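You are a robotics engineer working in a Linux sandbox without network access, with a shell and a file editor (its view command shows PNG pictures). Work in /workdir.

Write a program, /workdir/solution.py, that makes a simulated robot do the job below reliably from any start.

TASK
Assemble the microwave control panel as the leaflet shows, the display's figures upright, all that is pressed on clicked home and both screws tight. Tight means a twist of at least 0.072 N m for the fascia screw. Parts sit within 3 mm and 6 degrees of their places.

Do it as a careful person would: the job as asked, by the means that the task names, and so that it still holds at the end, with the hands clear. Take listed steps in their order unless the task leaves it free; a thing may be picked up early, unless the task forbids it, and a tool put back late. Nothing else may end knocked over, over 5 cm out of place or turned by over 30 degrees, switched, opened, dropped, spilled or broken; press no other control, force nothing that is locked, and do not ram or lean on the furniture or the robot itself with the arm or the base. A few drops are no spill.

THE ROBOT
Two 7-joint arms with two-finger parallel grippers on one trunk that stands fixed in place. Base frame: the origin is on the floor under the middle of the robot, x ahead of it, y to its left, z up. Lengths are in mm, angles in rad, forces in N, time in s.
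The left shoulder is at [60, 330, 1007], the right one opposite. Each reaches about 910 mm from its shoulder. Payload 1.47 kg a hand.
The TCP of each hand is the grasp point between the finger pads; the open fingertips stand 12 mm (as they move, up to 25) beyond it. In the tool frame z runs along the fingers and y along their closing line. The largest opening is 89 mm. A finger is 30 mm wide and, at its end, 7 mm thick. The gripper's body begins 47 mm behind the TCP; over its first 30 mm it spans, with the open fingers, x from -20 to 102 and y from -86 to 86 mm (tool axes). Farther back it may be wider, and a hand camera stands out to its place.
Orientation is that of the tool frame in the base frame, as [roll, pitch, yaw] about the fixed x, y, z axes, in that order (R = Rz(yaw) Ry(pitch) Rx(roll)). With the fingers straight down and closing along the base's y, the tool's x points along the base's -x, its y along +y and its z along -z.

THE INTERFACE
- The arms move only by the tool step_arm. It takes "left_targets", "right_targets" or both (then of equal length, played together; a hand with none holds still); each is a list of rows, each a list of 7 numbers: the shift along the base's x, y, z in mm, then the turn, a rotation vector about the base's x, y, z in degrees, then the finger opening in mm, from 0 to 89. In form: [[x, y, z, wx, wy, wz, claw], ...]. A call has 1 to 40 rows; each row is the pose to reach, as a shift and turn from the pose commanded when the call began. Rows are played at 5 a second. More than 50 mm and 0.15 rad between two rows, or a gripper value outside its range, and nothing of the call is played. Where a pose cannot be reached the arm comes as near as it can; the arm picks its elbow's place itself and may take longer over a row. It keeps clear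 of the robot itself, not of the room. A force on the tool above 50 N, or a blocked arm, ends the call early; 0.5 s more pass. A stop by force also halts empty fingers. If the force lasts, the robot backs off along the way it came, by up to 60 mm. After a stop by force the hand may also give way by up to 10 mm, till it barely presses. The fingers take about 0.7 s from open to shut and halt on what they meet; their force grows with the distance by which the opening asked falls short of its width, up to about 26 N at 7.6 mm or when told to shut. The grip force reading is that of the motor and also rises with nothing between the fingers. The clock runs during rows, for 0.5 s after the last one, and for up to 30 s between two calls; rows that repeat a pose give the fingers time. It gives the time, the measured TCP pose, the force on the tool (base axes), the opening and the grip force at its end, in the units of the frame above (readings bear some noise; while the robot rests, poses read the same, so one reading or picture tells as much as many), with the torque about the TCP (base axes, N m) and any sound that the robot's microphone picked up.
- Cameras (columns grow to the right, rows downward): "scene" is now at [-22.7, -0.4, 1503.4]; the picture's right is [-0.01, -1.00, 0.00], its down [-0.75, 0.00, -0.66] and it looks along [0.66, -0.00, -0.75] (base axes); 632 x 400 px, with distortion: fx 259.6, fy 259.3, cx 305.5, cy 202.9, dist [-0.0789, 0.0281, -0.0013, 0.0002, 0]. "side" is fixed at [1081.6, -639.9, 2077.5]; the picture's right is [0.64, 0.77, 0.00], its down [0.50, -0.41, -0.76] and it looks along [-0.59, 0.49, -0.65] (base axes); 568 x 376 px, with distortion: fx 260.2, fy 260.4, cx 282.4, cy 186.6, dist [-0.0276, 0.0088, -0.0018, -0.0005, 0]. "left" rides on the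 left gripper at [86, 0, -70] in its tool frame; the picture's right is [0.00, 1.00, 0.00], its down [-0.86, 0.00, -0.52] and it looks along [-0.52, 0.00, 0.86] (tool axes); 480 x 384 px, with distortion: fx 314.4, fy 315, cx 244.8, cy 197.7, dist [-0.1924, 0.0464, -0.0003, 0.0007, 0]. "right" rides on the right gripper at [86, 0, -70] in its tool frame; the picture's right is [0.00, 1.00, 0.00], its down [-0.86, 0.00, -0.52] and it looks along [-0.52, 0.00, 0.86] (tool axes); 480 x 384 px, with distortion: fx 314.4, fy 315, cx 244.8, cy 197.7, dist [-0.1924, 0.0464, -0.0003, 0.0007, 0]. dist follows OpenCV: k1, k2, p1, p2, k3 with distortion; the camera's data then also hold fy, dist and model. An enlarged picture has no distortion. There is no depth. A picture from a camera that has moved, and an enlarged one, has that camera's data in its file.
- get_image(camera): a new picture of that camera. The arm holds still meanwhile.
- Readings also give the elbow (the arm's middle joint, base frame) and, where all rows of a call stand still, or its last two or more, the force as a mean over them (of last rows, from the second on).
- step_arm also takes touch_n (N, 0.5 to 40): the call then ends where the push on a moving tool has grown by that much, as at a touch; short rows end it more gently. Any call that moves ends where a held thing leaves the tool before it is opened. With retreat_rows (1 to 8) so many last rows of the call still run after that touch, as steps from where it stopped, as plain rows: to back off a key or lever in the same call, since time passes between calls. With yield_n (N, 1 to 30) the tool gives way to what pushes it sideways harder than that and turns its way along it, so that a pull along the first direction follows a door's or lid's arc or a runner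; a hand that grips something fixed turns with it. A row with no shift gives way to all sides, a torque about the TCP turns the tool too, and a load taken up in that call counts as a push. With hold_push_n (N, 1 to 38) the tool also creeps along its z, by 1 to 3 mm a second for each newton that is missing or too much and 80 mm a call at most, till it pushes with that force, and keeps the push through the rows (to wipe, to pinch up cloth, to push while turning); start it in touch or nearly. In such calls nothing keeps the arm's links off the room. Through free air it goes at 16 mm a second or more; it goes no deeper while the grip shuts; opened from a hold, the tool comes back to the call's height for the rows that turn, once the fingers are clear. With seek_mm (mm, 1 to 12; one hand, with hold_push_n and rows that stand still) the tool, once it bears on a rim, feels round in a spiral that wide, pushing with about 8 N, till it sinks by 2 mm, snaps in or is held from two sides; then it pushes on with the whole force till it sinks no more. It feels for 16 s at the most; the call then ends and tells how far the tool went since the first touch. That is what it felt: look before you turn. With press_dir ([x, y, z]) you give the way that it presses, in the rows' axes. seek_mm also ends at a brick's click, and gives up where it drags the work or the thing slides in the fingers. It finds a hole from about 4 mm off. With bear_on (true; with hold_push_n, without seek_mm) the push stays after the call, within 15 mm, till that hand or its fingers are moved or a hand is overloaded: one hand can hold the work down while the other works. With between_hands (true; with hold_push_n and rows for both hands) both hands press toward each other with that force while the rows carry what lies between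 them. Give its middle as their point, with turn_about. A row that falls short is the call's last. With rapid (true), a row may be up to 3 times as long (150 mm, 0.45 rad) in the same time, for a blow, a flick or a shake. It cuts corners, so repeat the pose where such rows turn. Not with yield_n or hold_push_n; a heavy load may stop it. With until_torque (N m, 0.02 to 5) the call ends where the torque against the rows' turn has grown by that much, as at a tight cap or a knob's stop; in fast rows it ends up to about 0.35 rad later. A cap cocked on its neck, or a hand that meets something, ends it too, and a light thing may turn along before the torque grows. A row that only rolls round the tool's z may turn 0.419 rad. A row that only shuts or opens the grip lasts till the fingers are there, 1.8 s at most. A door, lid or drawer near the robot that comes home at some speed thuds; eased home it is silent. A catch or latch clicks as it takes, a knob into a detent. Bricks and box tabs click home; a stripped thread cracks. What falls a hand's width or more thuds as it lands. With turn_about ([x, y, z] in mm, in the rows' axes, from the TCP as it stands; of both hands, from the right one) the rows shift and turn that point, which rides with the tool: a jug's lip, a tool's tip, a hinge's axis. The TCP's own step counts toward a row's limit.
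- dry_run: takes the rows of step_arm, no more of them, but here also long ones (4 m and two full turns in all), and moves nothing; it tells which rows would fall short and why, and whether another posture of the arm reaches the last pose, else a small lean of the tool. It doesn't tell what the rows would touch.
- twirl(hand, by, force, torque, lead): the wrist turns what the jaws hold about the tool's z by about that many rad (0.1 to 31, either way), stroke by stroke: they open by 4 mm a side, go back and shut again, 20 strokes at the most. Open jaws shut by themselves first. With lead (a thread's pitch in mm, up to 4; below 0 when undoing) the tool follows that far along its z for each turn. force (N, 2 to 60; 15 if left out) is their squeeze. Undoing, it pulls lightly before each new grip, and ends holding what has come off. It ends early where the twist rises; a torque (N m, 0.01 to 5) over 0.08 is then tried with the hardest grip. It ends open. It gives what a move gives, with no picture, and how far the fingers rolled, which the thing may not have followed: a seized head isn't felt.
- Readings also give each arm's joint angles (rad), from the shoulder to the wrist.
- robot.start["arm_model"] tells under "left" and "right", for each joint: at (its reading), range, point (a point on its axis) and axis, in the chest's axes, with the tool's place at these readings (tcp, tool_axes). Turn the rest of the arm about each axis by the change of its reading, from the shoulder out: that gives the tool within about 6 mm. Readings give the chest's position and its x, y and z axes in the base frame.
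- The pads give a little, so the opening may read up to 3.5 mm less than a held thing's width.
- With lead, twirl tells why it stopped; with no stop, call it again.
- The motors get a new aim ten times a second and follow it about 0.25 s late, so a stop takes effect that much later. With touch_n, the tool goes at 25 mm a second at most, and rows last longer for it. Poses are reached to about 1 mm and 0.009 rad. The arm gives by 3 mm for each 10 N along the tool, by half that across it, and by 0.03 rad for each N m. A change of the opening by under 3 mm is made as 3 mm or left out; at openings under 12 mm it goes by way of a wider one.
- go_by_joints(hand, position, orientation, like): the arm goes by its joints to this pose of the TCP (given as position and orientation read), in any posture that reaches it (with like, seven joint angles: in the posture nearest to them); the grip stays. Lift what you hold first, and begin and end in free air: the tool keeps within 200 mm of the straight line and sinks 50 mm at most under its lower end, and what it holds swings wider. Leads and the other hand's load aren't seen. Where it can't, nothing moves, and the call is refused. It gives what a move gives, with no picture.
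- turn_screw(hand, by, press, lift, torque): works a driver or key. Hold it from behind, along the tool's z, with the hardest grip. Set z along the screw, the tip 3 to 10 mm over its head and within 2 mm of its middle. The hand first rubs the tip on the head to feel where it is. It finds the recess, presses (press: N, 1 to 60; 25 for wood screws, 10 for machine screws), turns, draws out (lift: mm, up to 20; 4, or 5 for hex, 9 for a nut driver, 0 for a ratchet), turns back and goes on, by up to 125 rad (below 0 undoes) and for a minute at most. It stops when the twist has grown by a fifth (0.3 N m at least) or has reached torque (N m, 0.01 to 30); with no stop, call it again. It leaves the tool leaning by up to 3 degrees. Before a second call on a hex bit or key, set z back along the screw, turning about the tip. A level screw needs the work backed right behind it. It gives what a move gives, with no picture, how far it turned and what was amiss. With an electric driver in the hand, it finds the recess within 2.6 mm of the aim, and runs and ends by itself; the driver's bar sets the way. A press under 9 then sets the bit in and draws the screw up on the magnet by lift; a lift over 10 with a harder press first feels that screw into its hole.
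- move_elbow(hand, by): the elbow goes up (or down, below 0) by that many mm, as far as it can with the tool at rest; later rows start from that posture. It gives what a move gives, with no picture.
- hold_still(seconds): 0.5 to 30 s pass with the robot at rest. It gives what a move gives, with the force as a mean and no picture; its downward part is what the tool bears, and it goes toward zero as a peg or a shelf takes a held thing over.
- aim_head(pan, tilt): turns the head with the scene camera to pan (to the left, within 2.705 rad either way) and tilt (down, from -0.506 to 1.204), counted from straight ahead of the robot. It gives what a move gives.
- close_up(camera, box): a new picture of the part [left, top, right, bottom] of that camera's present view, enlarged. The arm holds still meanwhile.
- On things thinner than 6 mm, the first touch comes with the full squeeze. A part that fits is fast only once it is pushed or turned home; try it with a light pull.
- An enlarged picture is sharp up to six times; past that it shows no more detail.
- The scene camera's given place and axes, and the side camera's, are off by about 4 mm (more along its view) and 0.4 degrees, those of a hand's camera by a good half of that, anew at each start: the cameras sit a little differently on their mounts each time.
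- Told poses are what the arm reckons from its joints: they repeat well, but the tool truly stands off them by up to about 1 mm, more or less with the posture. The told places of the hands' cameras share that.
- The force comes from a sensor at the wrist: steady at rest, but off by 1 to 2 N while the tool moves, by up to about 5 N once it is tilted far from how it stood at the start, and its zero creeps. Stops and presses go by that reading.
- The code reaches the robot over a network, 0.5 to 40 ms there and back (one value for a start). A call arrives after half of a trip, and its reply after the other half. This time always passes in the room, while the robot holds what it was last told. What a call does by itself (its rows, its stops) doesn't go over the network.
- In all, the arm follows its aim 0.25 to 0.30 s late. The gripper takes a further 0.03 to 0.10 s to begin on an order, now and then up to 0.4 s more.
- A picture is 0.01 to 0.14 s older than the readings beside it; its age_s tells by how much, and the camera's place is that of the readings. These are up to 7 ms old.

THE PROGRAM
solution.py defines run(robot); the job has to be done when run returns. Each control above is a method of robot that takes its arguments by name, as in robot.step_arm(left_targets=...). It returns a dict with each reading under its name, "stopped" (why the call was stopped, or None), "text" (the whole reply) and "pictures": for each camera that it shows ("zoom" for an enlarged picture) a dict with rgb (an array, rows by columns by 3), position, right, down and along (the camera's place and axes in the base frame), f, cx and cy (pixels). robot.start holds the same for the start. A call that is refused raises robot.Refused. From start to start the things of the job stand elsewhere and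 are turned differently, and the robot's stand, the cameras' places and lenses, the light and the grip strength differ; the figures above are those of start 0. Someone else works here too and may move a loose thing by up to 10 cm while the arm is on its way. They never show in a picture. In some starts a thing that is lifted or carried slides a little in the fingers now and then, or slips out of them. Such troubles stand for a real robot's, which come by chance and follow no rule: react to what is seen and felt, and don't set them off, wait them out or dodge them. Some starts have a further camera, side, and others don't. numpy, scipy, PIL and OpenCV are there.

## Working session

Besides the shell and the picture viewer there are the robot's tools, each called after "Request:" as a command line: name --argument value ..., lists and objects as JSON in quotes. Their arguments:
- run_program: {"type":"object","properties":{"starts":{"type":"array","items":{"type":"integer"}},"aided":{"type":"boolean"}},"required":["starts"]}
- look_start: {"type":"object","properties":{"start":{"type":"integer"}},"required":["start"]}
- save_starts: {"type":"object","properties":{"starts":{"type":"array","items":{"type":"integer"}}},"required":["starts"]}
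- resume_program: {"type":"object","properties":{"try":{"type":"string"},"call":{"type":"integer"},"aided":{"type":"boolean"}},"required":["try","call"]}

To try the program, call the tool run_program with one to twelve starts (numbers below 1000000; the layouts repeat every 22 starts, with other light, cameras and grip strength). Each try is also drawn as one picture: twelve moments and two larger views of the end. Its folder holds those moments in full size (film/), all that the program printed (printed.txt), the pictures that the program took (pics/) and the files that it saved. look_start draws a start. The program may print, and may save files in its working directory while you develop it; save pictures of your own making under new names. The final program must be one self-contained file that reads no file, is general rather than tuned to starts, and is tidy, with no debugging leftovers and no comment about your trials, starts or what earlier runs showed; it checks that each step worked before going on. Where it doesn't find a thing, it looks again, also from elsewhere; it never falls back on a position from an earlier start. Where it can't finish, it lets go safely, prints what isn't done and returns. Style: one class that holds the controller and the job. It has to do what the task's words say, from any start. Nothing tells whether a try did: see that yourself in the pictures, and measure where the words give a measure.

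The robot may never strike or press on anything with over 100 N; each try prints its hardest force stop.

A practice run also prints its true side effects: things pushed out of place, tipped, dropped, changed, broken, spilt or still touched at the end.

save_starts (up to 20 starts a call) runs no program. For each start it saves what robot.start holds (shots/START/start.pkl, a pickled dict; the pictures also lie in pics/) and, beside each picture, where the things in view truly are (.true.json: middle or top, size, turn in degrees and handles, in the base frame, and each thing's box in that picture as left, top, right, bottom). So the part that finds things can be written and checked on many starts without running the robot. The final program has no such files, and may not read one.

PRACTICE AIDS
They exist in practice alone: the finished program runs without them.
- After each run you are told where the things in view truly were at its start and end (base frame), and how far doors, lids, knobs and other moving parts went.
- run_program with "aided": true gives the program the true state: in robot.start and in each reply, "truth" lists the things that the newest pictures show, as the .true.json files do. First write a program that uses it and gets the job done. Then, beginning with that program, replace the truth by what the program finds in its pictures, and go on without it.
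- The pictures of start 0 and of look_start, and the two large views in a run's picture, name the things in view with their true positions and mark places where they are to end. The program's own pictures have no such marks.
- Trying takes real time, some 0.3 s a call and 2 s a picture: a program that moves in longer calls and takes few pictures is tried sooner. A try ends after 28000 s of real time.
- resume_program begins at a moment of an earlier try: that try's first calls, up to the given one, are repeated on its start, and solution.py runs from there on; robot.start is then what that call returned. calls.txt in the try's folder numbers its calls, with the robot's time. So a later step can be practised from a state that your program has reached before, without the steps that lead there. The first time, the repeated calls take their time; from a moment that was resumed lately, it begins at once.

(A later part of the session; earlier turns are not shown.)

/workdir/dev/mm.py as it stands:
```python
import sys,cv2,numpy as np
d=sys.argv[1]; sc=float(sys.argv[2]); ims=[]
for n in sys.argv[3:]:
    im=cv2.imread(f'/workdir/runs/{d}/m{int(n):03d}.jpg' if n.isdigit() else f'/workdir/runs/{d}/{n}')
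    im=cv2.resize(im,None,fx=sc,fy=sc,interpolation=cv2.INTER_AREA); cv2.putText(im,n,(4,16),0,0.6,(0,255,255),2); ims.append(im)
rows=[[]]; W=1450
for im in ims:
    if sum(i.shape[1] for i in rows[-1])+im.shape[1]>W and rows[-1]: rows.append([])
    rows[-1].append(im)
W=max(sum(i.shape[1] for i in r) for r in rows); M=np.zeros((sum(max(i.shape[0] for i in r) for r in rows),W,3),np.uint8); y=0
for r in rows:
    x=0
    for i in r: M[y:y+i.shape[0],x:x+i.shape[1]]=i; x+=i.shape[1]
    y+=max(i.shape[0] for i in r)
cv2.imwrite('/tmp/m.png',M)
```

Request:
run_program --starts '[66,67,68,69,70,71,72,73,74,75,76]' --aided true

```text
start 66: the program ran to its end; ended at 1038 s after 682 calls; force stops 0; side effects: none; picture: runs/059_start66/film.png
truly, at the start (base frame, mm): panel housing middle [608.0, 13.0, 759.0], turned -72.0 degrees; panel circuit board middle [741.0, 29.0, 768.0], turned -89.0 degrees; panel fascia middle [818.0, 6.0, 755.0], turned -93.0 degrees; display module middle [625.0, 312.0, 751.0], turned -60.0 degrees; plug-in relay middle [672.0, 218.0, 748.0], turned -90.0 degrees; plug-in relay middle [592.0, 395.0, 748.0], turned -120.0 degrees; buzzer middle [641.0, 413.0, 747.0], turned -75.0 degrees; blue panel button middle [744.0, -179.0, 746.0], turned -92.0 degrees; yellow panel button middle [567.0, -228.0, 746.0], turned -113.0 degrees; white panel button middle [641.0, -315.0, 746.0], turned -109.0 degrees; red panel button middle [698.0, -195.0, 746.0], turned -86.0 degrees; green panel button middle [557.0, -270.0, 746.0], turned -89.0 degrees; panel knob middle [688.0, 324.0, 748.0], turned -73.0 degrees; panel knob middle [762.0, 416.0, 748.0], turned -73.0 degrees; fascia screw middle [705.0, -282.0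, 757.0], turned -116.0 degrees; board rest middle [741.0, 29.0, 745.0], turned -89.0 degrees
truly, at the end (base frame, mm): panel housing middle [608.0, 13.0, 759.0], turned -72.0 degrees; panel circuit board middle [607.0, 13.0, 774.0], turned -72.0 degrees; panel fascia middle [607.0, 13.0, 767.0], turned -72.0 degrees; display module middle [585.0, 80.0, 770.0], turned -72.0 degrees; plug-in relay middle [639.0, -48.0, 767.0], turned -71.0 degrees; plug-in relay middle [627.0, -12.0, 767.0], turned -72.0 degrees; buzzer middle [651.0, -81.0, 765.0], turned -68.0 degrees; blue panel button middle [591.0, 23.0, 789.0], turned -71.0 degrees; yellow panel button middle [600.0, -2.0, 789.0], turned -19.0 degrees; white panel button middle [608.0, -27.0, 789.0], turned -15.0 degrees; red panel button middle [616.0, -51.0, 789.0], turned -8.0 degrees; green panel button middle [624.0, -76.0, 789.0], turned 5.0 degrees; panel knob middle [568.0, 133.0, 792.0], turned -100.0 degrees; panel knob middle [647.0, -106.0, 792.0], turned -117.0 degrees; fascia screw middle [658.0, -137.0, 777.0], turned -132.0 degrees; fascia screw block middle [712.0, -266.0, 748.0], turned -116.0 degrees
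The panel is assembled.

start 67: the program ran to its end; ended at 1079 s after 682 calls; force stops 0; side effects: none; picture: runs/059_start67/film.png
truly, at the start (base frame, mm): panel housing middle [643.0, 70.0, 759.0], turned -85.0 degrees; panel circuit board middle [740.0, 50.0, 768.0], turned -90.0 degrees; panel fascia middle [822.0, 78.0, 755.0], turned -94.0 degrees; display module middle [610.0, 300.0, 751.0], turned -63.0 degrees; plug-in relay middle [678.0, 282.0, 748.0], turned -82.0 degrees; plug-in relay middle [628.0, 366.0, 748.0], turned -71.0 degrees; buzzer middle [603.0, 447.0, 747.0], turned -50.0 degrees; blue panel button middle [741.0, -251.0, 746.0], turned -63.0 degrees; yellow panel button middle [564.0, -164.0, 746.0], turned -86.0 degrees; white panel button middle [602.0, -272.0, 746.0], turned -88.0 degrees; red panel button middle [707.0, -153.0, 746.0], turned -95.0 degrees; green panel button middle [719.0, -193.0, 746.0], turned -88.0 degrees; panel knob middle [719.0, 332.0, 748.0], turned -116.0 degrees; panel knob middle [774.0, 387.0, 748.0], turned -104.0 degrees; fascia screw middle [777.0, -156.0, 757.0], turned -98.0 degrees; fascia screw middle [772.0, -192.0, 757.0], turned -98.0 degrees
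truly, at the end (base frame, mm): panel housing middle [643.0, 71.0, 759.0], turned -85.0 degrees; panel circuit board middle [642.0, 72.0, 774.0], turned -85.0 degrees; panel fascia middle [642.0, 72.0, 767.0], turned -85.0 degrees; display module middle [636.0, 141.0, 770.0], turned -85.0 degrees; plug-in relay middle [660.0, 5.0, 767.0], turned -85.0 degrees; plug-in relay middle [656.0, 43.0, 767.0], turned -85.0 degrees; buzzer middle [664.0, -30.0, 765.0], turned -45.0 degrees; blue panel button middle [629.0, 85.0, 789.0], turned -25.0 degrees; yellow panel button middle [632.0, 59.0, 789.0], turned -104.0 degrees; white panel button middle [636.0, 23.0, 788.0], turned -12.0 degrees; red panel button middle [707.0, -153.0, 746.0], turned -95.0 degrees; green panel button middle [719.0, -193.0, 746.0], turned -88.0 degrees; panel knob middle [719.0, 332.0, 748.0], turned -116.0 degrees; panel knob middle [774.0, 387.0, 748.0], turned -104.0 degrees; fascia screw middle [657.0, -86.0, 777.0], turned -114.0 degrees; purple screwdriver middle [615.0, -378.0, 755.0], turned 14.0 degrees
Try 1 to set button 3 on failed: the part slipped out of the fingers.
Try 1 to click button 3 home failed: the white button did not click.
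Try 2 to click button 3 home failed: the white button did not click.
Try 3 to click button 3 home failed: the white button did not click.
Try 4 to click button 3 home failed: the white button did not click.
Try 5 to click button 3 home failed: the white button did not click.
Not done: click button 3 home, set button 4 on, click button 4 home, set button 5 on, click button 5 home, set knob 1 on, click knob 1 home, set knob 2 on, click knob 2 home.

start 68: the program ran to its end; ended at 1023 s after 694 calls; force stops 0; side effects: none; picture: runs/059_start68/film.png
truly, at the start (base frame, mm): panel housing middle [600.0, 33.0, 759.0], turned -97.0 degrees; panel circuit board middle [718.0, 22.0, 768.0], turned -87.0 degrees; panel fascia middle [824.0, -54.0, 755.0], turned -93.0 degrees; display module middle [612.0, 344.0, 751.0], turned -100.0 degrees; plug-in relay middle [732.0, 206.0, 748.0], turned -79.0 degrees; plug-in relay middle [567.0, 387.0, 748.0], turned -124.0 degrees; buzzer middle [678.0, 403.0, 747.0], turned -108.0 degrees; blue panel button middle [550.0, -195.0, 746.0], turned -95.0 degrees; yellow panel button middle [611.0, -199.0, 746.0], turned -116.0 degrees; white panel button middle [664.0, -299.0, 746.0], turned -104.0 degrees; red panel button middle [653.0, -211.0, 746.0], turned -93.0 degrees; green panel button middle [592.0, -273.0, 746.0], turned -109.0 degrees; panel knob middle [676.0, 345.0, 748.0], turned -118.0 degrees; panel knob middle [743.0, 299.0, 748.0], turned -100.0 degrees; fascia screw middle [704.0, -194.0, 757.0], turned -75.0 degrees; fascia screw middle [713.0, -228.0, 757.0], turned -75.0 degrees
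truly, at the end (base frame, mm): panel housing middle [600.0, 33.0, 759.0], turned -97.0 degrees; panel circuit board middle [600.0, 34.0, 774.0], turned -97.0 degrees; panel fascia middle [599.0, 33.0, 767.0], turned -97.0 degrees; display module middle [608.0, 103.0, 770.0], turned -97.0 degrees; plug-in relay middle [602.0, -35.0, 767.0], turned -97.0 degrees; plug-in relay middle [607.0, 2.0, 767.0], turned -97.0 degrees; buzzer middle [599.0, -70.0, 765.0], turned -99.0 degrees; blue panel button middle [590.0, 49.0, 789.0], turned -72.0 degrees; yellow panel button middle [586.0, 23.0, 789.0], turned -62.0 degrees; white panel button middle [583.0, -3.0, 789.0], turned -36.0 degrees; red panel button middle [580.0, -28.0, 789.0], turned -39.0 degrees; green panel button middle [577.0, -54.0, 789.0], turned -40.0 degrees; panel knob middle [615.0, 159.0, 792.0], turned -126.0 degrees; panel knob middle [584.0, -91.0, 792.0], turned -140.0 degrees; fascia screw middle [580.0, -124.0, 777.0], turned -94.0 degrees; purple screwdriver middle [626.0, -387.0, 755.0], turned 22.0 degrees
Try 1 to set knob 2 on failed: the fingers did not get the knob.
The panel is assembled.

start 69: the program ran to its end; ended at 1050 s after 688 calls; force stops 0; side effects: none; picture: runs/059_start69/film.png
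truly, at the start (base frame, mm): panel housing middle [611.0, 50.0, 759.0], turned -90.0 degrees; panel circuit board middle [749.0, 17.0, 768.0], turned -89.0 degrees; panel fascia middle [832.0, -16.0, 755.0], turned -86.0 degrees; display module middle [643.0, 307.0, 751.0], turned -116.0 degrees; plug-in relay middle [783.0, 197.0, 748.0], turned -71.0 degrees; plug-in relay middle [633.0, 391.0, 748.0], turned -59.0 degrees; buzzer middle [715.0, 407.0, 747.0], turned -118.0 degrees; blue panel button middle [575.0, -203.0, 746.0], turned -80.0 degrees; yellow panel button middle [542.0, -155.0, 746.0], turned -72.0 degrees; white panel button middle [525.0, -214.0, 746.0], turned -115.0 degrees; red panel button middle [693.0, -98.0, 746.0], turned -67.0 degrees; green panel button middle [559.0, -250.0, 746.0], turned -73.0 degrees; panel knob middle [730.0, 234.0, 748.0], turned -76.0 degrees; panel knob middle [858.0, 368.0, 748.0], turned -123.0 degrees; fascia screw middle [734.0, -177.0, 757.0], turned -82.0 degrees; fascia screw middle [738.0, -212.0, 757.0], turned -82.0 degrees
truly, at the end (base frame, mm): panel housing middle [609.0, 51.0, 759.0], turned -90.0 degrees; panel circuit board middle [609.0, 51.0, 774.0], turned -90.0 degrees; panel fascia middle [610.0, 51.0, 767.0], turned -90.0 degrees; display module middle [609.0, 121.0, 770.0], turned -90.0 degrees; plug-in relay middle [620.0, -17.0, 767.0], turned -90.0 degrees; plug-in relay middle [620.0, 21.0, 767.0], turned -90.0 degrees; buzzer middle [621.0, -52.0, 765.0], turned -104.0 degrees; blue panel button middle [597.0, 65.0, 789.0], turned -67.0 degrees; yellow panel button middle [597.0, 39.0, 789.0], turned -11.0 degrees; white panel button middle [597.0, 13.0, 789.0], turned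 -54.0 degrees; red panel button middle [597.0, -13.0, 789.0], turned -6.0 degrees; green panel button middle [597.0, -39.0, 789.0], turned -12.0 degrees; panel knob middle [609.0, 177.0, 792.0], turned -61.0 degrees; panel knob middle [609.0, -75.0, 792.0], turned -153.0 degrees; fascia screw middle [609.0, 209.0, 777.0], turned -75.0 degrees; fascia screw middle [610.0, -107.0, 777.0], turned -103.0 degrees
The panel is assembled.

start 70: the program ran to its end; ended at 1059 s after 690 calls; force stops 0; side effects: none; picture: runs/059_start70/film.png
truly, at the start (base frame, mm): panel housing middle [598.0, 49.0, 759.0], turned -85.0 degrees; panel circuit board middle [707.0, 88.0, 768.0], turned -91.0 degrees; panel fascia middle [830.0, 46.0, 755.0], turned -89.0 degrees; display module middle [606.0, 310.0, 751.0], turned -68.0 degrees; plug-in relay middle [680.0, 269.0, 748.0], turned -100.0 degrees; plug-in relay middle [787.0, 247.0, 748.0], turned -101.0 degrees; buzzer middle [725.0, 401.0, 747.0], turned -118.0 degrees; blue panel button middle [756.0, -140.0, 746.0], turned -100.0 degrees; yellow panel button middle [524.0, -90.0, 746.0], turned -91.0 degrees; white panel button middle [618.0, -206.0, 746.0], turned -123.0 degrees; red panel button middle [622.0, -162.0, 746.0], turned -118.0 degrees; green panel button middle [565.0, -277.0, 746.0], turned -99.0 degrees; panel knob middle [901.0, 199.0, 748.0], turned -100.0 degrees; panel knob middle [646.0, 376.0, 748.0], turned -67.0 degrees; fascia screw middle [730.0, -211.0, 757.0], turned -103.0 degrees; fascia screw middle [722.0, -246.0, 757.0], turned -103.0 degrees
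truly, at the end (base frame, mm): panel housing middle [598.0, 51.0, 759.0], turned -85.0 degrees; panel circuit board middle [597.0, 51.0, 774.0], turned -85.0 degrees; panel fascia middle [598.0, 51.0, 767.0], turned -86.0 degrees; display module middle [592.0, 121.0, 770.0], turned -85.0 degrees; plug-in relay middle [611.0, 22.0, 767.0], turned -85.0 degrees; plug-in relay middle [614.0, -16.0, 767.0], turned -85.0 degrees; buzzer middle [617.0, -51.0, 765.0], turned -98.0 degrees; blue panel button middle [584.0, 64.0, 789.0], turned -81.0 degrees; yellow panel button middle [586.0, 38.0, 789.0], turned -42.0 degrees; white panel button middle [588.0, 12.0, 789.0], turned -60.0 degrees; red panel button middle [590.0, -14.0, 789.0], turned -54.0 degrees; green panel button middle [593.0, -40.0, 789.0], turned -20.0 degrees; panel knob middle [607.0, -75.0, 792.0], turned -126.0 degrees; panel knob middle [587.0, 176.0, 792.0], turned -63.0 degrees; fascia screw middle [610.0, -107.0, 777.0], turned -129.0 degrees; fascia screw middle [585.0, 208.0, 777.0], turned -86.0 degrees
The panel is assembled.

start 71: the program ran to its end; ended at 1213 s after 792 calls; force stops 0; side effects: none; picture: runs/059_start71/film.png
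truly, at the start (base frame, mm): panel housing middle [614.0, 76.0, 759.0], turned -87.0 degrees; panel circuit board middle [725.0, 112.0, 768.0], turned -82.0 degrees; panel fascia middle [837.0, -9.0, 755.0], turned -98.0 degrees; display module middle [533.0, 242.0, 751.0], turned -95.0 degrees; plug-in relay middle [636.0, 287.0, 748.0], turned -105.0 degrees; plug-in relay middle [653.0, 326.0, 748.0], turned -110.0 degrees; buzzer middle [577.0, 407.0, 747.0], turned -82.0 degrees; blue panel button middle [557.0, -155.0, 746.0], turned -123.0 degrees; yellow panel button middle [684.0, -124.0, 746.0], turned -107.0 degrees; white panel button middle [591.0, -192.0, 746.0], turned -94.0 degrees; red panel button middle [741.0, -154.0, 746.0], turned -105.0 degrees; green panel button middle [688.0, -285.0, 746.0], turned -101.0 degrees; panel knob middle [879.0, 241.0, 748.0], turned -117.0 degrees; panel knob middle [808.0, 254.0, 748.0], turned -118.0 degrees
truly, at the end (base frame, mm): panel housing middle [613.0, 77.0, 759.0], turned -88.0 degrees; panel circuit board middle [613.0, 77.0, 774.0], turned -88.0 degrees; panel fascia middle [613.0, 77.0, 767.0], turned -88.0 degrees; display module middle [610.0, 147.0, 769.0], turned -88.0 degrees; plug-in relay middle [626.0, 10.0, 767.0], turned -88.0 degrees; blue panel button middle [600.0, 91.0, 789.0], turned -106.0 degrees; yellow panel button middle [601.0, 65.0, 789.0], turned -45.0 degrees; white panel button middle [602.0, 39.0, 789.0], turned -66.0 degrees; red panel button middle [603.0, 13.0, 789.0], turned -43.0 degrees; green panel button middle [604.0, -13.0, 789.0], turned -23.0 degrees; panel knob middle [617.0, -49.0, 792.0], turned -145.0 degrees; panel knob middle [608.0, 203.0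, 792.0], turned -116.0 degrees; fascia screw middle [619.0, -81.0, 777.0], turned -128.0 degrees; purple screwdriver middle [794.0, -352.0, 755.0], turned -1.0 degrees
Try 1 to set the left screw in failed: the screw does not go into its seat.
Try 2 to set the left screw in failed: it found no way there; nothing moved.
Try 1 to set button 3 on failed: the fingers did not get the white button.
The panel is assembled.

start 72: the program ran to its end; ended at 1049 s after 713 calls; force stops 0; side effects: none; picture: runs/059_start72/film.png
truly, at the start (base frame, mm): panel housing middle [622.0, 50.0, 759.0], turned -97.0 degrees; panel circuit board middle [734.0, 24.0, 768.0], turned -89.0 degrees; panel fascia middle [826.0, 84.0, 755.0], turned -94.0 degrees; display module middle [724.0, 222.0, 751.0], turned -53.0 degrees; plug-in relay middle [610.0, 330.0, 748.0], turned -55.0 degrees; plug-in relay middle [570.0, 342.0, 748.0], turned -88.0 degrees; buzzer middle [632.0, 418.0, 747.0], turned -112.0 degrees; blue panel button middle [565.0, -187.0, 746.0], turned -58.0 degrees; yellow panel button middle [522.0, -214.0, 746.0], turned -67.0 degrees; white panel button middle [712.0, -180.0, 746.0], turned -79.0 degrees; red panel button middle [658.0, -189.0, 746.0], turned -65.0 degrees; green panel button middle [614.0, -209.0, 746.0], turned -99.0 degrees; panel knob middle [683.0, 353.0, 748.0], turned -95.0 degrees; panel knob middle [730.0, 409.0, 748.0], turned -81.0 degrees; fascia screw middle [735.0, -222.0, 757.0], turned -92.0 degrees; fascia screw middle [734.0, -258.0, 757.0], turned -92.0 degrees
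truly, at the end (base frame, mm): panel housing middle [622.0, 51.0, 759.0], turned -97.0 degrees; panel circuit board middle [621.0, 51.0, 774.0], turned -97.0 degrees; panel fascia middle [621.0, 51.0, 767.0], turned -97.0 degrees; display module middle [630.0, 120.0, 770.0], turned -97.0 degrees; plug-in relay middle [624.0, -18.0, 767.0], turned -97.0 degrees; plug-in relay middle [629.0, 20.0, 767.0], turned -97.0 degrees; buzzer middle [620.0, -53.0, 765.0], turned -119.0 degrees; blue panel button middle [611.0, 66.0, 789.0], turned -37.0 degrees; white panel button middle [605.0, 15.0, 789.0], turned 35.0 degrees; red panel button middle [601.0, -11.0, 789.0], turned -12.0 degrees; green panel button middle [598.0, -37.0, 789.0], turned -39.0 degrees; panel knob middle [637.0, 176.0, 792.0], turned -103.0 degrees; panel knob middle [606.0, -74.0, 792.0], turned -133.0 degrees; fascia screw middle [641.0, 208.0, 777.0], turned -95.0 degrees; fascia screw middle [602.0, -106.0, 777.0], turned -110.0 degrees; purple screwdriver middle [759.0, -376.0, 755.0], turned 0.0 degrees
The panel is assembled.

start 73: the program ran to its end; ended at 1094 s after 727 calls; force stops 0; side effects: none; picture: runs/059_start73/film.png
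truly, at the start (base frame, mm): panel housing middle [605.0, 14.0, 759.0], turned -73.0 degrees; panel circuit board middle [733.0, 64.0, 768.0], turned -89.0 degrees; panel fascia middle [811.0, 82.0, 755.0], turned -89.0 degrees; display module middle [572.0, 290.0, 751.0], turned -70.0 degrees; plug-in relay middle [666.0, 222.0, 748.0], turned -72.0 degrees; plug-in relay middle [664.0, 361.0, 748.0], turned -121.0 degrees; buzzer middle [784.0, 391.0, 747.0], turned -123.0 degrees; blue panel button middle [660.0, -250.0, 746.0], turned -98.0 degrees; yellow panel button middle [566.0, -199.0, 746.0], turned -90.0 degrees; white panel button middle [744.0, -259.0, 746.0], turned -93.0 degrees; red panel button middle [702.0, -210.0, 746.0], turned -103.0 degrees; green panel button middle [596.0, -260.0, 746.0], turned -69.0 degrees; panel knob middle [734.0, 270.0, 748.0], turned -61.0 degrees; panel knob middle [763.0, 343.0, 748.0], turned -103.0 degrees; fascia screw middle [753.0, -132.0, 757.0], turned -80.0 degrees; fascia screw middle [760.0, -167.0, 757.0], turned -80.0 degrees
truly, at the end (base frame, mm): panel housing middle [606.0, 15.0, 759.0], turned -73.0 degrees; panel circuit board middle [606.0, 15.0, 774.0], turned -73.0 degrees; panel fascia middle [605.0, 15.0, 767.0], turned -73.0 degrees; display module middle [585.0, 82.0, 769.0], turned -73.0 degrees; plug-in relay middle [636.0, -47.0, 767.0], turned -73.0 degrees; plug-in relay middle [625.0, -10.0, 767.0], turned -73.0 degrees; buzzer middle [647.0, -80.0, 765.0], turned -90.0 degrees; blue panel button middle [590.0, 25.0, 789.0], turned -81.0 degrees; yellow panel button middle [598.0, 0.0, 789.0], turned -13.0 degrees; white panel button middle [605.0, -25.0, 789.0], turned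 -12.0 degrees; red panel button middle [613.0, -50.0, 789.0], turned -26.0 degrees; green panel button middle [620.0, -74.0, 789.0], turned 24.0 degrees; panel knob middle [569.0, 136.0, 792.0], turned -89.0 degrees; panel knob middle [642.0, -105.0, 792.0], turned -146.0 degrees; fascia screw middle [652.0, -136.0, 777.0], turned -101.0 degrees; fascia screw middle [560.0, 166.0, 777.0], turned -73.0 degrees
Try 1 to set a relay on failed: the fingers did not get the relay.
The panel is assembled.

start 74: the program ran to its end; ended at 1086 s after 731 calls; force stops 0; side effects: none; picture: runs/059_start74/film.png
truly, at the start (base frame, mm): panel housing middle [599.0, 63.0, 759.0], turned -103.0 degrees; panel circuit board middle [737.0, 35.0, 768.0], turned -88.0 degrees; panel fascia middle [815.0, 54.0, 755.0], turned -93.0 degrees; display module middle [560.0, 318.0, 751.0], turned -79.0 degrees; plug-in relay middle [747.0, 209.0, 748.0], turned -71.0 degrees; plug-in relay middle [607.0, 306.0, 748.0], turned -98.0 degrees; buzzer middle [783.0, 357.0, 747.0], turned -119.0 degrees; blue panel button middle [654.0, -146.0, 746.0], turned -129.0 degrees; yellow panel button middle [545.0, -166.0, 746.0], turned -122.0 degrees; white panel button middle [592.0, -280.0, 746.0], turned -92.0 degrees; red panel button middle [641.0, -217.0, 746.0], turned -86.0 degrees; green panel button middle [548.0, -207.0, 746.0], turned -112.0 degrees; panel knob middle [819.0, 289.0, 748.0], turned -97.0 degrees; panel knob middle [718.0, 330.0, 748.0], turned -83.0 degrees; fascia screw middle [708.0, -196.0, 757.0], turned -62.0 degrees; fascia screw middle [725.0, -227.0, 757.0], turned -62.0 degrees
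truly, at the end (base frame, mm): panel housing middle [599.0, 63.0, 759.0], turned -103.0 degrees; panel circuit board middle [599.0, 64.0, 774.0], turned -104.0 degrees; panel fascia middle [599.0, 64.0, 767.0], turned -103.0 degrees; display module middle [616.0, 132.0, 770.0], turned -103.0 degrees; plug-in relay middle [594.0, -5.0, 767.0], turned -103.0 degrees; plug-in relay middle [603.0, 32.0, 767.0], turned -104.0 degrees; buzzer middle [587.0, -39.0, 765.0], turned -118.0 degrees; blue panel button middle [591.0, 80.0, 789.0], turned -113.0 degrees; yellow panel button middle [585.0, 55.0, 789.0], turned -76.0 degrees; white panel button middle [579.0, 30.0, 789.0], turned -34.0 degrees; red panel button middle [573.0, 4.0, 789.0], turned -41.0 degrees; green panel button middle [566.0, -21.0, 789.0], turned -64.0 degrees; panel knob middle [570.0, -59.0, 792.0], turned -144.0 degrees; panel knob middle [629.0, 186.0, 792.0], turned -96.0 degrees; fascia screw middle [562.0, -90.0, 777.0], turned -72.0 degrees; fascia screw middle [636.0, 217.0, 777.0], turned -58.0 degrees
Try 1 to lay the board in failed: the part slipped out of the fingers.
The panel is assembled.

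start 75: the program ran to its end; ended at 1047 s after 690 calls; force stops 0; side effects: none; picture: runs/059_start75/film.png
truly, at the start (base frame, mm): panel housing middle [625.0, 23.0, 759.0], turned -90.0 degrees; panel circuit board middle [709.0, 21.0, 768.0], turned -92.0 degrees; panel fascia middle [830.0, -18.0, 755.0], turned -86.0 degrees; display module middle [606.0, 277.0, 751.0], turned -60.0 degrees; plug-in relay middle [664.0, 228.0, 748.0], turned -105.0 degrees; plug-in relay middle [662.0, 270.0, 748.0], turned -119.0 degrees; buzzer middle [759.0, 299.0, 747.0], turned -64.0 degrees; blue panel button middle [775.0, -258.0, 746.0], turned -65.0 degrees; yellow panel button middle [544.0, -120.0, 746.0], turned -75.0 degrees; white panel button middle [566.0, -325.0, 746.0], turned -116.0 degrees; red panel button middle [569.0, -198.0, 746.0], turned -124.0 degrees; green panel button middle [574.0, -254.0, 746.0], turned -86.0 degrees; panel knob middle [741.0, 229.0, 748.0], turned -89.0 degrees; panel knob middle [815.0, 295.0, 748.0], turned -65.0 degrees; fascia screw middle [718.0, -224.0, 757.0], turned -91.0 degrees; fascia screw middle [718.0, -260.0, 757.0], turned -91.0 degrees
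truly, at the end (base frame, mm): panel housing middle [626.0, 27.0, 759.0], turned -90.0 degrees; panel circuit board middle [626.0, 27.0, 774.0], turned -90.0 degrees; panel fascia middle [626.0, 27.0, 767.0], turned -90.0 degrees; display module middle [626.0, 97.0, 770.0], turned -90.0 degrees; plug-in relay middle [637.0, -41.0, 767.0], turned -91.0 degrees; plug-in relay middle [637.0, -3.0, 767.0], turned -90.0 degrees; buzzer middle [638.0, -76.0, 765.0], turned -33.0 degrees; yellow panel button middle [614.0, 15.0, 789.0], turned -105.0 degrees; red panel button middle [614.0, -37.0, 789.0], turned -64.0 degrees; green panel button middle [614.0, -63.0, 789.0], turned -26.0 degrees; panel knob middle [626.0, 153.0, 792.0], turned -74.0 degrees; panel knob middle [626.0, -99.0, 792.0], turned -110.0 degrees; fascia screw middle [627.0, -131.0, 777.0], turned -121.0 degrees
The panel is assembled.

start 76: the program ran to its end; ended at 1089 s after 742 calls; force stops 0; side effects: none; picture: runs/059_start76/film.png
truly, at the start (base frame, mm): panel housing middle [624.0, 23.0, 759.0], turned -81.0 degrees; panel circuit board middle [739.0, 65.0, 768.0], turned -88.0 degrees; panel fascia middle [817.0, 26.0, 755.0], turned -88.0 degrees; display module middle [643.0, 341.0, 751.0], turned -80.0 degrees; plug-in relay middle [588.0, 310.0, 748.0], turned -68.0 degrees; plug-in relay middle [715.0, 359.0, 748.0], turned -61.0 degrees; buzzer middle [614.0, 408.0, 747.0], turned -99.0 degrees; blue panel button middle [667.0, -275.0, 746.0], turned -79.0 degrees; yellow panel button middle [534.0, -180.0, 746.0], turned -81.0 degrees; white panel button middle [569.0, -203.0, 746.0], turned -79.0 degrees; red panel button middle [653.0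, -216.0, 746.0], turned -108.0 degrees; green panel button middle [524.0, -251.0, 746.0], turned -67.0 degrees; panel knob middle [837.0, 251.0, 748.0], turned -60.0 degrees; panel knob middle [774.0, 307.0, 748.0], turned -128.0 degrees; fascia screw middle [736.0, -188.0, 757.0], turned -69.0 degrees; fascia screw middle [750.0, -221.0, 757.0], turned -69.0 degrees
truly, at the end (base frame, mm): panel housing middle [623.0, 23.0, 759.0], turned -81.0 degrees; panel circuit board middle [623.0, 23.0, 774.0], turned -81.0 degrees; panel fascia middle [623.0, 23.0, 767.0], turned -81.0 degrees; display module middle [612.0, 92.0, 769.0], turned -81.0 degrees; plug-in relay middle [638.0, -5.0, 767.0], turned -81.0 degrees; plug-in relay middle [644.0, -42.0, 767.0], turned -81.0 degrees; buzzer middle [651.0, -77.0, 765.0], turned -100.0 degrees; blue panel button middle [609.0, 35.0, 789.0], turned -40.0 degrees; yellow panel button middle [613.0, 9.0, 789.0], turned -102.0 degrees; white panel button middle [617.0, -16.0, 789.0], turned -12.0 degrees; red panel button middle [621.0, -42.0, 789.0], turned -39.0 degrees; green panel button middle [625.0, -68.0, 789.0], turned 2.0 degrees; panel knob middle [642.0, -101.0, 792.0], turned -96.0 degrees; panel knob middle [604.0, 148.0, 792.0], turned -163.0 degrees; fascia screw middle [599.0, 180.0, 777.0], turned -65.0 degrees; fascia screw middle [647.0, -133.0, 777.0], turned -81.0 degrees
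Try 1 to lay the board in failed: the part slipped out of the fingers.
Try 1 to set a buzzer on failed: the left arm stopped on its way: stopped (left hand): the held thing left the tool; the commanded pose is now the measured one.
Try 1 to set a relay on failed: the left arm stopped on its way: stopped (left hand): the held thing left the tool; the commanded pose is now the measured one.
The panel is assembled.
```

```bash
cd /workdir; awk '/STEP 21 /,0' runs/059_start67/log.txt | cut -c1-200 | head -52
```

```text
 514  787.8 STEP 21 set button 3 on
 519  793.0     m084 find q=0.96 [601.5 -270.7 740.0]@-90.0 d [-0.5 -0.7 0.0 0.0 0.0 0.0]
 519  793.0   find white button [601.5 -270.7 740.0]@-90.0 TRUE white panel button [602.0 -272.0 746.0]@-88.0 tilt 0 z [740.0, 752.0]
 519  793.0   plan right tilt 0 grip [-0.0 -0.0 27.9]@165.0 twist -6/48
 524  800.2     m085 locate q=0.94 [601.5 -271.3 740.7]@-90.0 d [-0.1 -0.6 0.7 0.0 0.0 0.0]
 526  803.8   grip 15.6 28.0
 527  803.8     m086 measure_held q=0.93 [601.1 -271.7 740.6]@-165.0 d [-0.3 0.2 -0.1 -0.0 -1.3 -0.0] [0.93]
 527  803.8   measure_held [601.1 -271.7 740.6]@-165.0 tilt 1.3 TRUE white panel button [602.0 -272.0 747.0]@-87.0 tilt 0 z [741.0, 753.0]
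 529  806.1       STOP step_arm stopped in row 3 (right hand): the held thing left the tool; the commanded pose is now the measured one
 538  813.0     m087 find q=0.63 [641.2 72.0 740.7]@-84.5 d [-2.8 2.0 0.7 0.0 0.0 0.9]
 538  813.0     m088 find q=0.39 [640.6 71.6 741.2]@95.8 d [-3.4 1.6 1.2 0.0 0.0 1.2]
 538  813.0     m089 find q=0.63 [641.2 72.0 740.7]@-84.5 d [-0.0 -0.0 0.0 0.0 0.0 -0.0]
 538  813.0     m090 find q=0.42 [641.1 71.6 741.0]@95.5 d [-0.1 -0.4 0.4 0.0 0.0 0.0]
 538  813.0   find housing [641.2 72.0 740.0]@-84.5 TRUE panel housing [642.0 71.0 759.0]@-85.0 tilt 0 z [740.0, 779.0]
 543  821.9     m091 find q=0.96 [639.0 -271.0 740.0]@-90.0 d [-1.0 -1.0 0.0 0.0 0.0 0.0]
 543  821.9   find white button [639.0 -271.0 740.0]@-90.0 TRUE white panel button [640.0 -272.0 746.0]@-93.0 tilt 180 z [740.0, 752.0]
 543  821.9   plan right tilt 0 grip [-0.0 -0.0 27.9]@165.0 twist -6/48
 548  829.5     m092 locate q=0.95 [638.9 -271.2 740.4]@-90.0 d [-0.0 -0.2 0.4 0.0 0.0 -0.0]
 550  833.1   grip 15.6 28.2
 551  833.1     m093 measure_held q=0.93 [638.6 -271.7 740.3]@-165.0 d [-0.3 0.2 -0.1 0.0 -0.9 -0.0] [0.93]
 551  833.1   measure_held [638.6 -271.7 740.3]@-165.0 tilt 0.9 TRUE white panel button [640.0 -272.0 746.0]@-93.0 tilt 180 z [740.0, 752.0]
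 557  840.3     m094 locate q=0.81 [641.1 73.3 741.4]@-84.9 d [-0.1 1.4 1.4 0.0 0.0 -0.4]
 558  840.3     m095 measure_held q=0.93 [632.9 32.7 807.3]@-84.5 d [-0.1 -0.1 -0.2 0.1 -0.0 -0.0] [0.93, 0.93, 0.26, 0.3, 0.54]
 558  840.3   measure_held [632.9 32.7 807.3]@-84.5 tilt 0.2 TRUE white panel button [634.0 33.0 813.0]@-13.0 tilt 179 z [807.0, 819.0]
 560  845.0   lower err [0.4 0.2 6.2 -0.1 -0.2 -0.2] F [0.3 0.0 0.4]
 561  845.0     m096 insert q=0.78 [641.0 72.8 741.8]@-84.9 d [-0.1 -0.6 0.3 0.0 0.0 -0.1]
 562  847.8       hold 8 [-0.6 -0.5 7.9]
 563  850.4   push 8 err [-0.7 -0.5 6.2 -0.1 -0.2 -0.2] F [-0.4 -0.3 2.5]
 565  869.9       hold 8 [-2.1 0.3 8.8]
 566  872.4   push 8 err [3.6 -6.4 5.9 0.1 -0.0 2.4] F [-0.2 0.3 1.1]
 567  884.4       STOP step_arm stopped in row 2 (right hand): it sank and bears again, or is held from two sides; the commanded pose is now the measured one
 568  886.9       hold 8 [0.0 -0.6 8.4]
 569  889.5   push 8 err [2.7 -11.8 -2.6 -0.3 -0.1 2.4] F [-0.4 1.1 2.6]
 571  891.8 CHECKPOINT real 1456
 571  891.8 STEP 22 click button 3 home
 571  891.8   plan_press right tilt 0 [39.0 -12.0 78.7]@120.0
 572  894.2   grip 0.0 23.0
 577  900.5     m097 locate q=0.72 [641.4 73.5 741.5]@-84.9 d [0.3 0.2 0.1 0.0 0.0 -0.0]
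 579  905.4   lower err [0.3 0.0 -1.8 -0.1 0.1 -0.1] F [-0.4 0.0 0.7]
 580  907.5       hold 14 [-0.4 -0.4 15.1]
 581  909.7       hold 20 [-0.8 -0.3 22.2]
 582  911.8       hold 26 [-0.8 0.3 27.6]
 583  914.0       hold 32 [-0.8 0.4 33.8]
 584  916.6       hold 37 [-1.1 -0.6 2.3]
 584  916.6       STOP step_arm stopped in row 8 (right hand): the arm was blocked (hand on something outside); the commanded pose is now the measured one
 585  918.7       hold 37 [-0.3 0.3 38.1]
 586  920.9   press 0 err [0.1 0.0 -1.9 1.0 -2.3 -0.1]
 595  929.1     m098 find q=0.69 [641.4 72.3 741.4]@-84.4 d [-2.6 2.3 1.4 0.0 0.0 1.0]
 595  929.1     m099 find q=0.42 [641.5 72.0 741.3]@95.6 d [-2.5 2.0 1.3 0.0 0.0 1.0]
 595  929.1     m100 find q=0.69 [641.4 72.3 741.4]@-84.4 d [-0.0 -0.0 0.0 0.0 0.0 -0.0]
 595  929.1     m101 find q=0.43 [641.4 72.0 741.3]@95.6 d [0.0 -0.3 -0.0 0.0 0.0 0.0]
 595  929.1   find housing [641.4 72.3 740.0]@-84.4 TRUE panel housing [642.0 71.0 759.0]@-85.0 tilt 0 z [740.0, 779.0]
```

```bash
cd /workdir; awk '/STEP 12 /,/STEP 13 /' runs/059_start71/log.txt | cut -c1-200; dev/sm.sh runs/059_start76 | head -9
```

```text
 254  334.3 STEP 12 set the left screw in
 261  342.2     m054 find q=0.98 [750.2 -253.6 740.0]@-81.5 d [0.2 0.4 0.0 0.0 0.0 -1.5]
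 261  342.2   find block [750.2 -253.6 740.0]@-81.5 
 261  342.2     m055 find_screw q=0.72 [747.6 -235.5 748.0]@-81.5 d [0.1 0.3 0.0 0.0 0.0 0.0]
 261  342.2     m056 find_screw q=0.70 [753.0 -271.1 748.0]@-81.5 d [0.2 0.3 0.0 0.0 0.0 0.0]
 261  342.2   plan right tilt 20 grip [0.3 -0.3 38.4]@135.0 twist 1/2
 266  350.4     m057 locate q=0.60 [747.1 -233.9 748.7]@-81.4 d [-0.4 1.9 0.7 0.0 0.0 0.1]
 268  354.0   grip 9.2 27.5
 269  354.0     m058 measure_held q=0.69 [748.0 -233.4 748.7]@-126.5 d [0.9 0.3 -0.0 0.1 -0.0 -0.0] [0.69]
 269  354.0   measure_held [748.0 -233.4 748.7]@-126.5 tilt 0.1 TRUE fascia screw [747.0 -237.0 757.0]@-82.0 tilt 10 z [747.0, 767.0]
 275  360.6     m059 locate q=0.85 [612.6 77.0 740.2]@-87.3 d [-0.2 -0.5 -1.1 0.0 0.0 0.0]
 276  360.6     m060 measure_held q=0.86 [604.6 234.9 807.0]@-87.5 d [-0.2 -0.2 2.1 -0.4 0.4 -0.0] [0.86, 0.72, 0.47, 0.45, 0.48]
 276  360.6   measure_held [604.6 234.9 807.0]@-87.5 tilt 0.5 TRUE fascia screw [606.0 232.0 814.0]@-43.0 tilt 8 z [804.0, 823.0]
 278  364.3   lower err [-0.3 0.5 12.1 0.0 -0.1 0.2] F [-0.1 0.9 1.2]
 279  364.3     m061 insert q=0.55 [613.0 77.2 741.8]@-87.3 d [0.4 0.2 1.6 0.0 0.0 -0.0]
 280  367.0   push 4 err [-0.2 0.5 12.0 0.1 -0.2 0.2] F [-0.9 0.7 4.6]
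 281  370.2       STOP step_arm stopped in row 2 (right hand): it sank and bears again, or is held from two sides; the commanded pose is now the measured one
 282  372.8   push 4 err [-0.4 0.5 3.2 0.6 -0.6 0.2] F [1.5 2.5 3.2]
 283  377.2       STOP step_arm stopped in row 2 (right hand): it sank and bears again, or is held from two sides; the commanded pose is now the measured one
 284  379.8   push 4 err [-0.5 0.4 3.2 0.6 -0.6 0.2] F [-0.7 0.2 4.0]
 285  384.0       STOP step_arm stopped in row 2 (right hand): it sank and bears again, or is held from two sides; the commanded pose is now the measured one
 286  386.6   push 4 err [-1.5 -0.0 3.3 1.2 -1.1 0.2] F [-1.0 0.2 3.7]
 295  395.0     m062 find q=0.72 [612.6 77.5 740.4]@-87.6 d [-1.4 3.5 0.4 0.0 0.0 0.3]
 295  395.0     m063 find q=0.46 [612.6 77.0 740.7]@92.4 d [-1.4 3.0 0.7 0.0 0.0 0.3]
 295  395.0     m064 find q=0.71 [612.6 77.5 740.4]@-87.6 d [0.0 0.0 -0.0 0.0 0.0 -0.0]
 295  395.0     m065 find q=0.45 [612.6 77.0 740.6]@92.4 d [-0.0 -0.4 0.2 0.0 0.0 0.0]
 295  395.0   find housing [612.6 77.5 740.0]@-87.6 TRUE panel housing [613.0 76.0 759.0]@-88.0 tilt 0 z [740.0, 779.0]
 302  409.9   lower err [0.1 -0.2 10.4 0.1 -0.0 -0.1] F [0.1 1.1 1.4]
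 311  417.5     m066 find q=0.70 [609.5 76.8 740.0]@-87.6 d [-4.5 2.8 0.0 0.0 0.0 0.4]
 311  417.5     m067 find q=0.47 [609.5 76.4 740.1]@92.4 d [-4.5 2.4 0.1 0.0 0.0 0.4]
 311  417.5     m068 find q=0.70 [609.5 76.8 740.0]@-87.6 d [0.0 0.0 -0.0 0.0 0.0 0.0]
 311  417.5     m069 find q=0.46 [609.5 76.5 740.1]@92.4 d [0.0 -0.3 0.0 0.0 0.0 0.0]
 311  417.5   find housing [609.5 76.8 740.0]@-87.6 TRUE panel housing [613.0 76.0 759.0]@-88.0 tilt 0 z [740.0, 779.0]
 316  426.5     m070 find q=0.97 [750.2 -253.8 740.0]@-81.3 d [0.2 0.2 0.0 0.0 0.0 -1.3]
 316  426.5   find block [750.2 -253.8 740.0]@-81.3 
 316  426.5     m071 find_screw q=0.46 [746.6 -237.1 748.0]@-81.3 d [-0.9 -1.1 0.0 0.0 0.0 0.0]
 316  426.5     m072 find_screw q=0.67 [752.9 -271.8 748.0]@-81.3 d [-0.0 -0.2 0.0 0.0 0.0 0.0]
 316  426.5   plan right tilt 20 grip [0.3 -0.3 38.4]@135.0 twist 4/1
 321  434.6     m073 locate q=0.97 [751.7 -271.1 746.4]@-81.4 d [-1.2 0.5 -1.6 0.0 0.0 -0.1]
 323  438.2   grip 9.2 27.8
 324  438.2     m074 measure_held q=0.73 [751.8 -271.4 746.4]@-126.3 d [0.1 -0.2 0.0 -0.1 0.5 0.1] [0.73]
 324  438.2   measure_held [751.8 -271.4 746.4]@-126.3 tilt 0.5 TRUE fascia screw [752.0 -273.0 757.0]@-82.0 tilt 1 z [748.0, 766.0]
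 330  445.0     m075 locate q=0.85 [612.6 77.5 740.3]@-87.4 d [3.1 0.7 0.3 0.0 0.0 0.2]
 331  445.0     m076 measure_held q=0.95 [603.0 235.3 806.2]@-87.7 d [0.1 0.3 2.0 0.6 -0.6 -0.0] [0.95, 0.74, 0.81, 0.59, 0.43]
 331  445.0   measure_held [603.0 235.3 806.2]@-87.7 tilt 0.8 TRUE fascia screw [604.0 235.0 814.0]@-43.0 tilt 1 z [805.0, 823.0]
 333  449.6   lower err [-0.2 -0.2 1.0 0.1 0.1 0.1] F [-0.2 0.2 1.3]
 334  449.6     m077 insert q=0.60 [612.6 77.5 740.3]@-87.3 d [-0.0 0.1 -0.0 0.0 0.0 0.1]
 335  452.2   push 4 err [-0.1 -0.3 1.0 0.2 0.0 0.1] F [0.0 1.4 3.2]
 337  454.5 CHECKPOINT real 581
 337  454.5 STEP 13 set the right screw in
== runs/059_start76  739 1083.1 CHECKPOINT real 1701
resumed:
   0 find housing: f.78 f.71 f.78 f.71
  33 lay board: f.69 f.30 f.70 f.29 l8 l.59 G27.9 m.67 STOP(step_arm stopped in row 3 (left hand): the held thing left the tool; the commanded po) f.77 f.71 f.78 f.71 f.73 f.34 f.73 f.34 l4 l.62 G28.8 m.65 l.66 m.61 t9.5 p1.5
  79 display: f.97 ink0.71 ink0.23 l0 l.99 m.96 l.79 m.93 t7.1 i.71 SNAP p0.9
 106 buzzer: f.92 l4 l.97 m.92 STOP(go_by_joints stopped (left hand): the held thing left the tool; the commanded pose is) f.73 f.51 f.73 f.51 f.95 l4 l.97 m.93 l.63 m.94 t2.7 i.59 SNAP p-1.5
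 155 relay: f.89 l0 l.98 m.95 l.79 m.95 t1.6 i.64 p1.4 |top l0 l.75 t0.5 h14 h20 SNAP p-0.6
 194 relay: f.96 l0 l.98 m.95 THUD STOP(go_by_joints stopped (left hand): the held thing left the tool; the commanded pose is) f.71 f.50 f.71 f.50 f.90 l0 l.98 m.95 l.72 m.95 t0.8 i.58 p0.6 |top l0 l.72 t0.5 h14 h20 SNAP p-0.6
 255 fit fascia: f.75 f.52 f.75 f.52 l.84 l.94 l.78 l.78 a.88 a.58 a.88 a.53 sink 1.3
```

```bash
cd /workdir; grep -h "TRUE.*\(buzzer\|relay\|circuit\)\|STOP\|HEARD th" runs/059_start76/log.txt | cut -c1-170; echo; grep -h "TRUE.*\(circuit\)\|STOP\|HEARD th" runs/059_start74/log.txt | cut -c1-170;  awk '/STEP 13 /,/STEP 14 /' runs/059_start71/log.txt | cut -c1-170; python3 dev/mm.py 059_start71 0.8 57 58 60 71
```

```text
  38   49.5   find board [739.1 65.6 750.0]@-88.3 TRUE panel circuit board [739.0 65.0 768.0]@-88.0 tilt 0 z [750.0, 785.0]
  46   62.4   measure_held [738.5 66.0 750.8]@-88.2 tilt 0.6 TRUE panel circuit board [739.0 65.0 768.0]@-88.0 tilt 0 z [750.0, 785.0]
  47   63.9       STOP step_arm stopped in row 3 (left hand): the held thing left the tool; the commanded pose is now the measured one
  59   70.0   find board [729.3 66.4 750.0]@-87.8 TRUE panel circuit board [729.0 65.0 768.0]@-88.0 tilt 0 z [750.0, 785.0]
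  67   85.3   measure_held [728.9 66.8 751.0]@-87.7 tilt 0.5 TRUE panel circuit board [729.0 65.0 768.0]@-88.0 tilt 0 z [750.0, 785.0]
  74   92.2   measure_held [623.3 23.7 803.2]@-81.2 tilt 0.3 TRUE panel circuit board [624.0 22.0 821.0]@-81.0 tilt 1 z [802.0, 839.0]
 111  141.1   find buzzer [613.8 408.4 740.0]@-90.0 TRUE buzzer [614.0 408.0 747.0]@-99.0 tilt 0 z [740.0, 754.0]
 119  152.2   measure_held [612.9 408.9 740.9]@-90.1 tilt 0.6 TRUE buzzer [614.0 408.0 748.0]@-100.0 tilt 1 z [740.0, 755.0]
 122  156.1       STOP go_by_joints stopped (left hand): the held thing left the tool; the commanded pose is now the measured one
 133  166.3   find buzzer [671.2 302.0 740.0]@-90.0 TRUE buzzer [671.0 302.0 747.0]@-124.0 tilt 0 z [740.0, 754.0]
 141  177.5   measure_held [670.1 303.5 741.0]@-105.1 tilt 0.0 TRUE buzzer [671.0 303.0 748.0]@-124.0 tilt 1 z [741.0, 755.0]
 148  184.2   measure_held [650.7 -76.7 803.7]@-81.3 tilt 0.3 TRUE buzzer [652.0 -77.0 810.0]@-100.0 tilt 0 z [803.0, 817.0]
 160  202.6   find relay [587.2 310.6 740.0]@-67.7 TRUE plug-in relay [588.0 310.0 748.0]@-68.0 tilt 0 z [740.0, 757.0]
 168  212.7   measure_held [587.9 310.7 741.2]@-67.6 tilt 1.9 TRUE plug-in relay [588.0 310.0 749.0]@-68.0 tilt 0 z [740.0, 757.0]
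 175  219.4   measure_held [639.4 -5.3 806.0]@-81.6 tilt 0.1 TRUE plug-in relay [639.0 -6.0 813.0]@-82.0 tilt 2 z [805.0, 822.0]
 199  256.4   find relay [715.3 358.5 740.0]@-61.6 TRUE plug-in relay [715.0 359.0 748.0]@-61.0 tilt 0 z [740.0, 757.0]
 207  267.1   measure_held [715.3 359.4 741.5]@-60.8 tilt 1.2 TRUE plug-in relay [715.0 359.0 749.0]@-61.0 tilt 1 z [740.0, 757.0]
 209  269.6       HEARD thud
 210  270.2       STOP go_by_joints stopped (left hand): the held thing left the tool; the commanded pose is now the measured one
 221  280.2   find relay [716.0 358.4 740.0]@-61.2 TRUE plug-in relay [716.0 359.0 748.0]@-61.0 tilt 0 z [740.0, 757.0]
 229  290.7   measure_held [716.2 359.2 741.3]@-60.5 tilt 1.6 TRUE plug-in relay [716.0 359.0 749.0]@-61.0 tilt 0 z [740.0, 757.0]
 236  297.6   measure_held [645.2 -42.3 803.9]@-81.2 tilt 0.1 TRUE plug-in relay [645.0 -43.0 811.0]@-82.0 tilt 2 z [803.0, 820.0]

  38   48.3   find board [738.2 36.3 750.0]@-87.7 TRUE panel circuit board [737.0 35.0 768.0]@-88.0 tilt 0 z [750.0, 785.0]
  46   61.4   measure_held [737.4 36.5 750.3]@-87.6 tilt 0.3 TRUE panel circuit board [737.0 35.0 768.0]@-88.0 tilt 0 z [750.0, 785.0]
  47   62.9       STOP step_arm stopped in row 3 (left hand): the held thing left the tool; the commanded pose is now the measured one
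  59   68.8   find board [737.2 39.3 750.0]@-85.8 TRUE panel circuit board [737.0 38.0 768.0]@-86.0 tilt 0 z [750.0, 785.0]
  67   83.8   measure_held [736.7 38.6 750.1]@-85.6 tilt 0.4 TRUE panel circuit board [737.0 37.0 768.0]@-86.0 tilt 0 z [750.0, 785.0]
  74   90.7   measure_held [598.8 63.2 803.3]@-102.9 tilt 0.3 TRUE panel circuit board [598.0 62.0 821.0]@-103.0 tilt 0 z [803.0, 839.0]
 608  916.8       STOP step_arm stopped in row 2 (right hand): it sank and bears again, or is held from two sides; the commanded pose is now the measured one
 337  454.5 STEP 13 set the right screw in
 342  459.6     m078 find q=0.95 [750.0 -253.3 740.0]@-81.4 d [-0.0 0.7 0.0 0.0 0.0 -1.4]
 342  459.6   find block [750.0 -253.3 740.0]@-81.4 TRUE fascia screw block [750.0 -255.0 748.0]@-82.0 tilt 0 z [740.0, 756.0]
 342  459.6     m079 find_screw q=0.36 [746.6 -236.8 748.0]@-81.4 d [-0.7 -1.3 0.0 0.0 0.0 0.0]
 342  459.6     m080 find_screw q=0.15 [751.7 -270.8 748.0]@-81.4 d [-0.9 0.3 0.0 0.0 0.0 0.0]
 342  459.6   plan right tilt 0 grip [-0.0 -0.0 35.4]@105.0 twist 1/-6
 347  467.1     m081 locate q=0.81 [746.5 -235.8 747.5]@-81.4 d [-0.8 -0.3 -0.5 0.0 0.0 -0.0]
 349  470.9   grip 8.8 27.8
 350  470.9     m082 measure_held q=0.64 [745.5 -235.8 747.6]@-96.4 d [-0.9 -0.3 0.1 -0.0 0.0 0.0] [0.64]
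 350  470.9   measure_held [745.5 -235.8 747.6]@-96.4 tilt 0.1 TRUE fascia screw [745.0 -237.0 761.0]@-97.0 tilt 23 z [750.0, 771.0]
 356  477.4     m083 locate q=0.69 [612.0 78.1 741.4]@-87.5 d [-0.6 0.6 1.1 0.0 0.0 -0.1]
 357  477.4     m084 measure_held q=0.71 [619.2 -80.4 806.3]@-87.6 d [-0.7 -0.3 1.5 -0.7 2.2 0.0] [0.71, 0.64, 0.64, 0.61, 0.53]
 357  477.4   measure_held [619.2 -80.4 806.3]@-87.6 tilt 2.3 TRUE fascia screw [620.0 -82.0 818.0]@-88.0 tilt 24 z [807.0, 828.0]
 359  481.5   lower err [0.1 -0.0 5.3 0.0 0.1 -0.0] F [0.1 0.2 0.7]
 360  481.5     m085 insert q=0.60 [612.3 78.4 741.5]@-87.5 d [0.3 0.3 0.1 0.0 0.0 0.0]
 361  484.1   push 4 err [0.1 -0.0 5.2 0.1 -0.0 -0.0] F [-0.7 -0.8 4.8]
 362  486.9       STOP step_arm stopped in row 2 (right hand): it sank and bears again, or is held from two sides; the commanded pose is now the measured one
 363  489.5   push 4 err [-1.5 -0.8 -0.3 0.0 0.2 -0.0] F [-1.1 -0.5 3.9]
 365  491.8 CHECKPOINT real 629
 365  491.8 STEP 14 tighten the left screw
```

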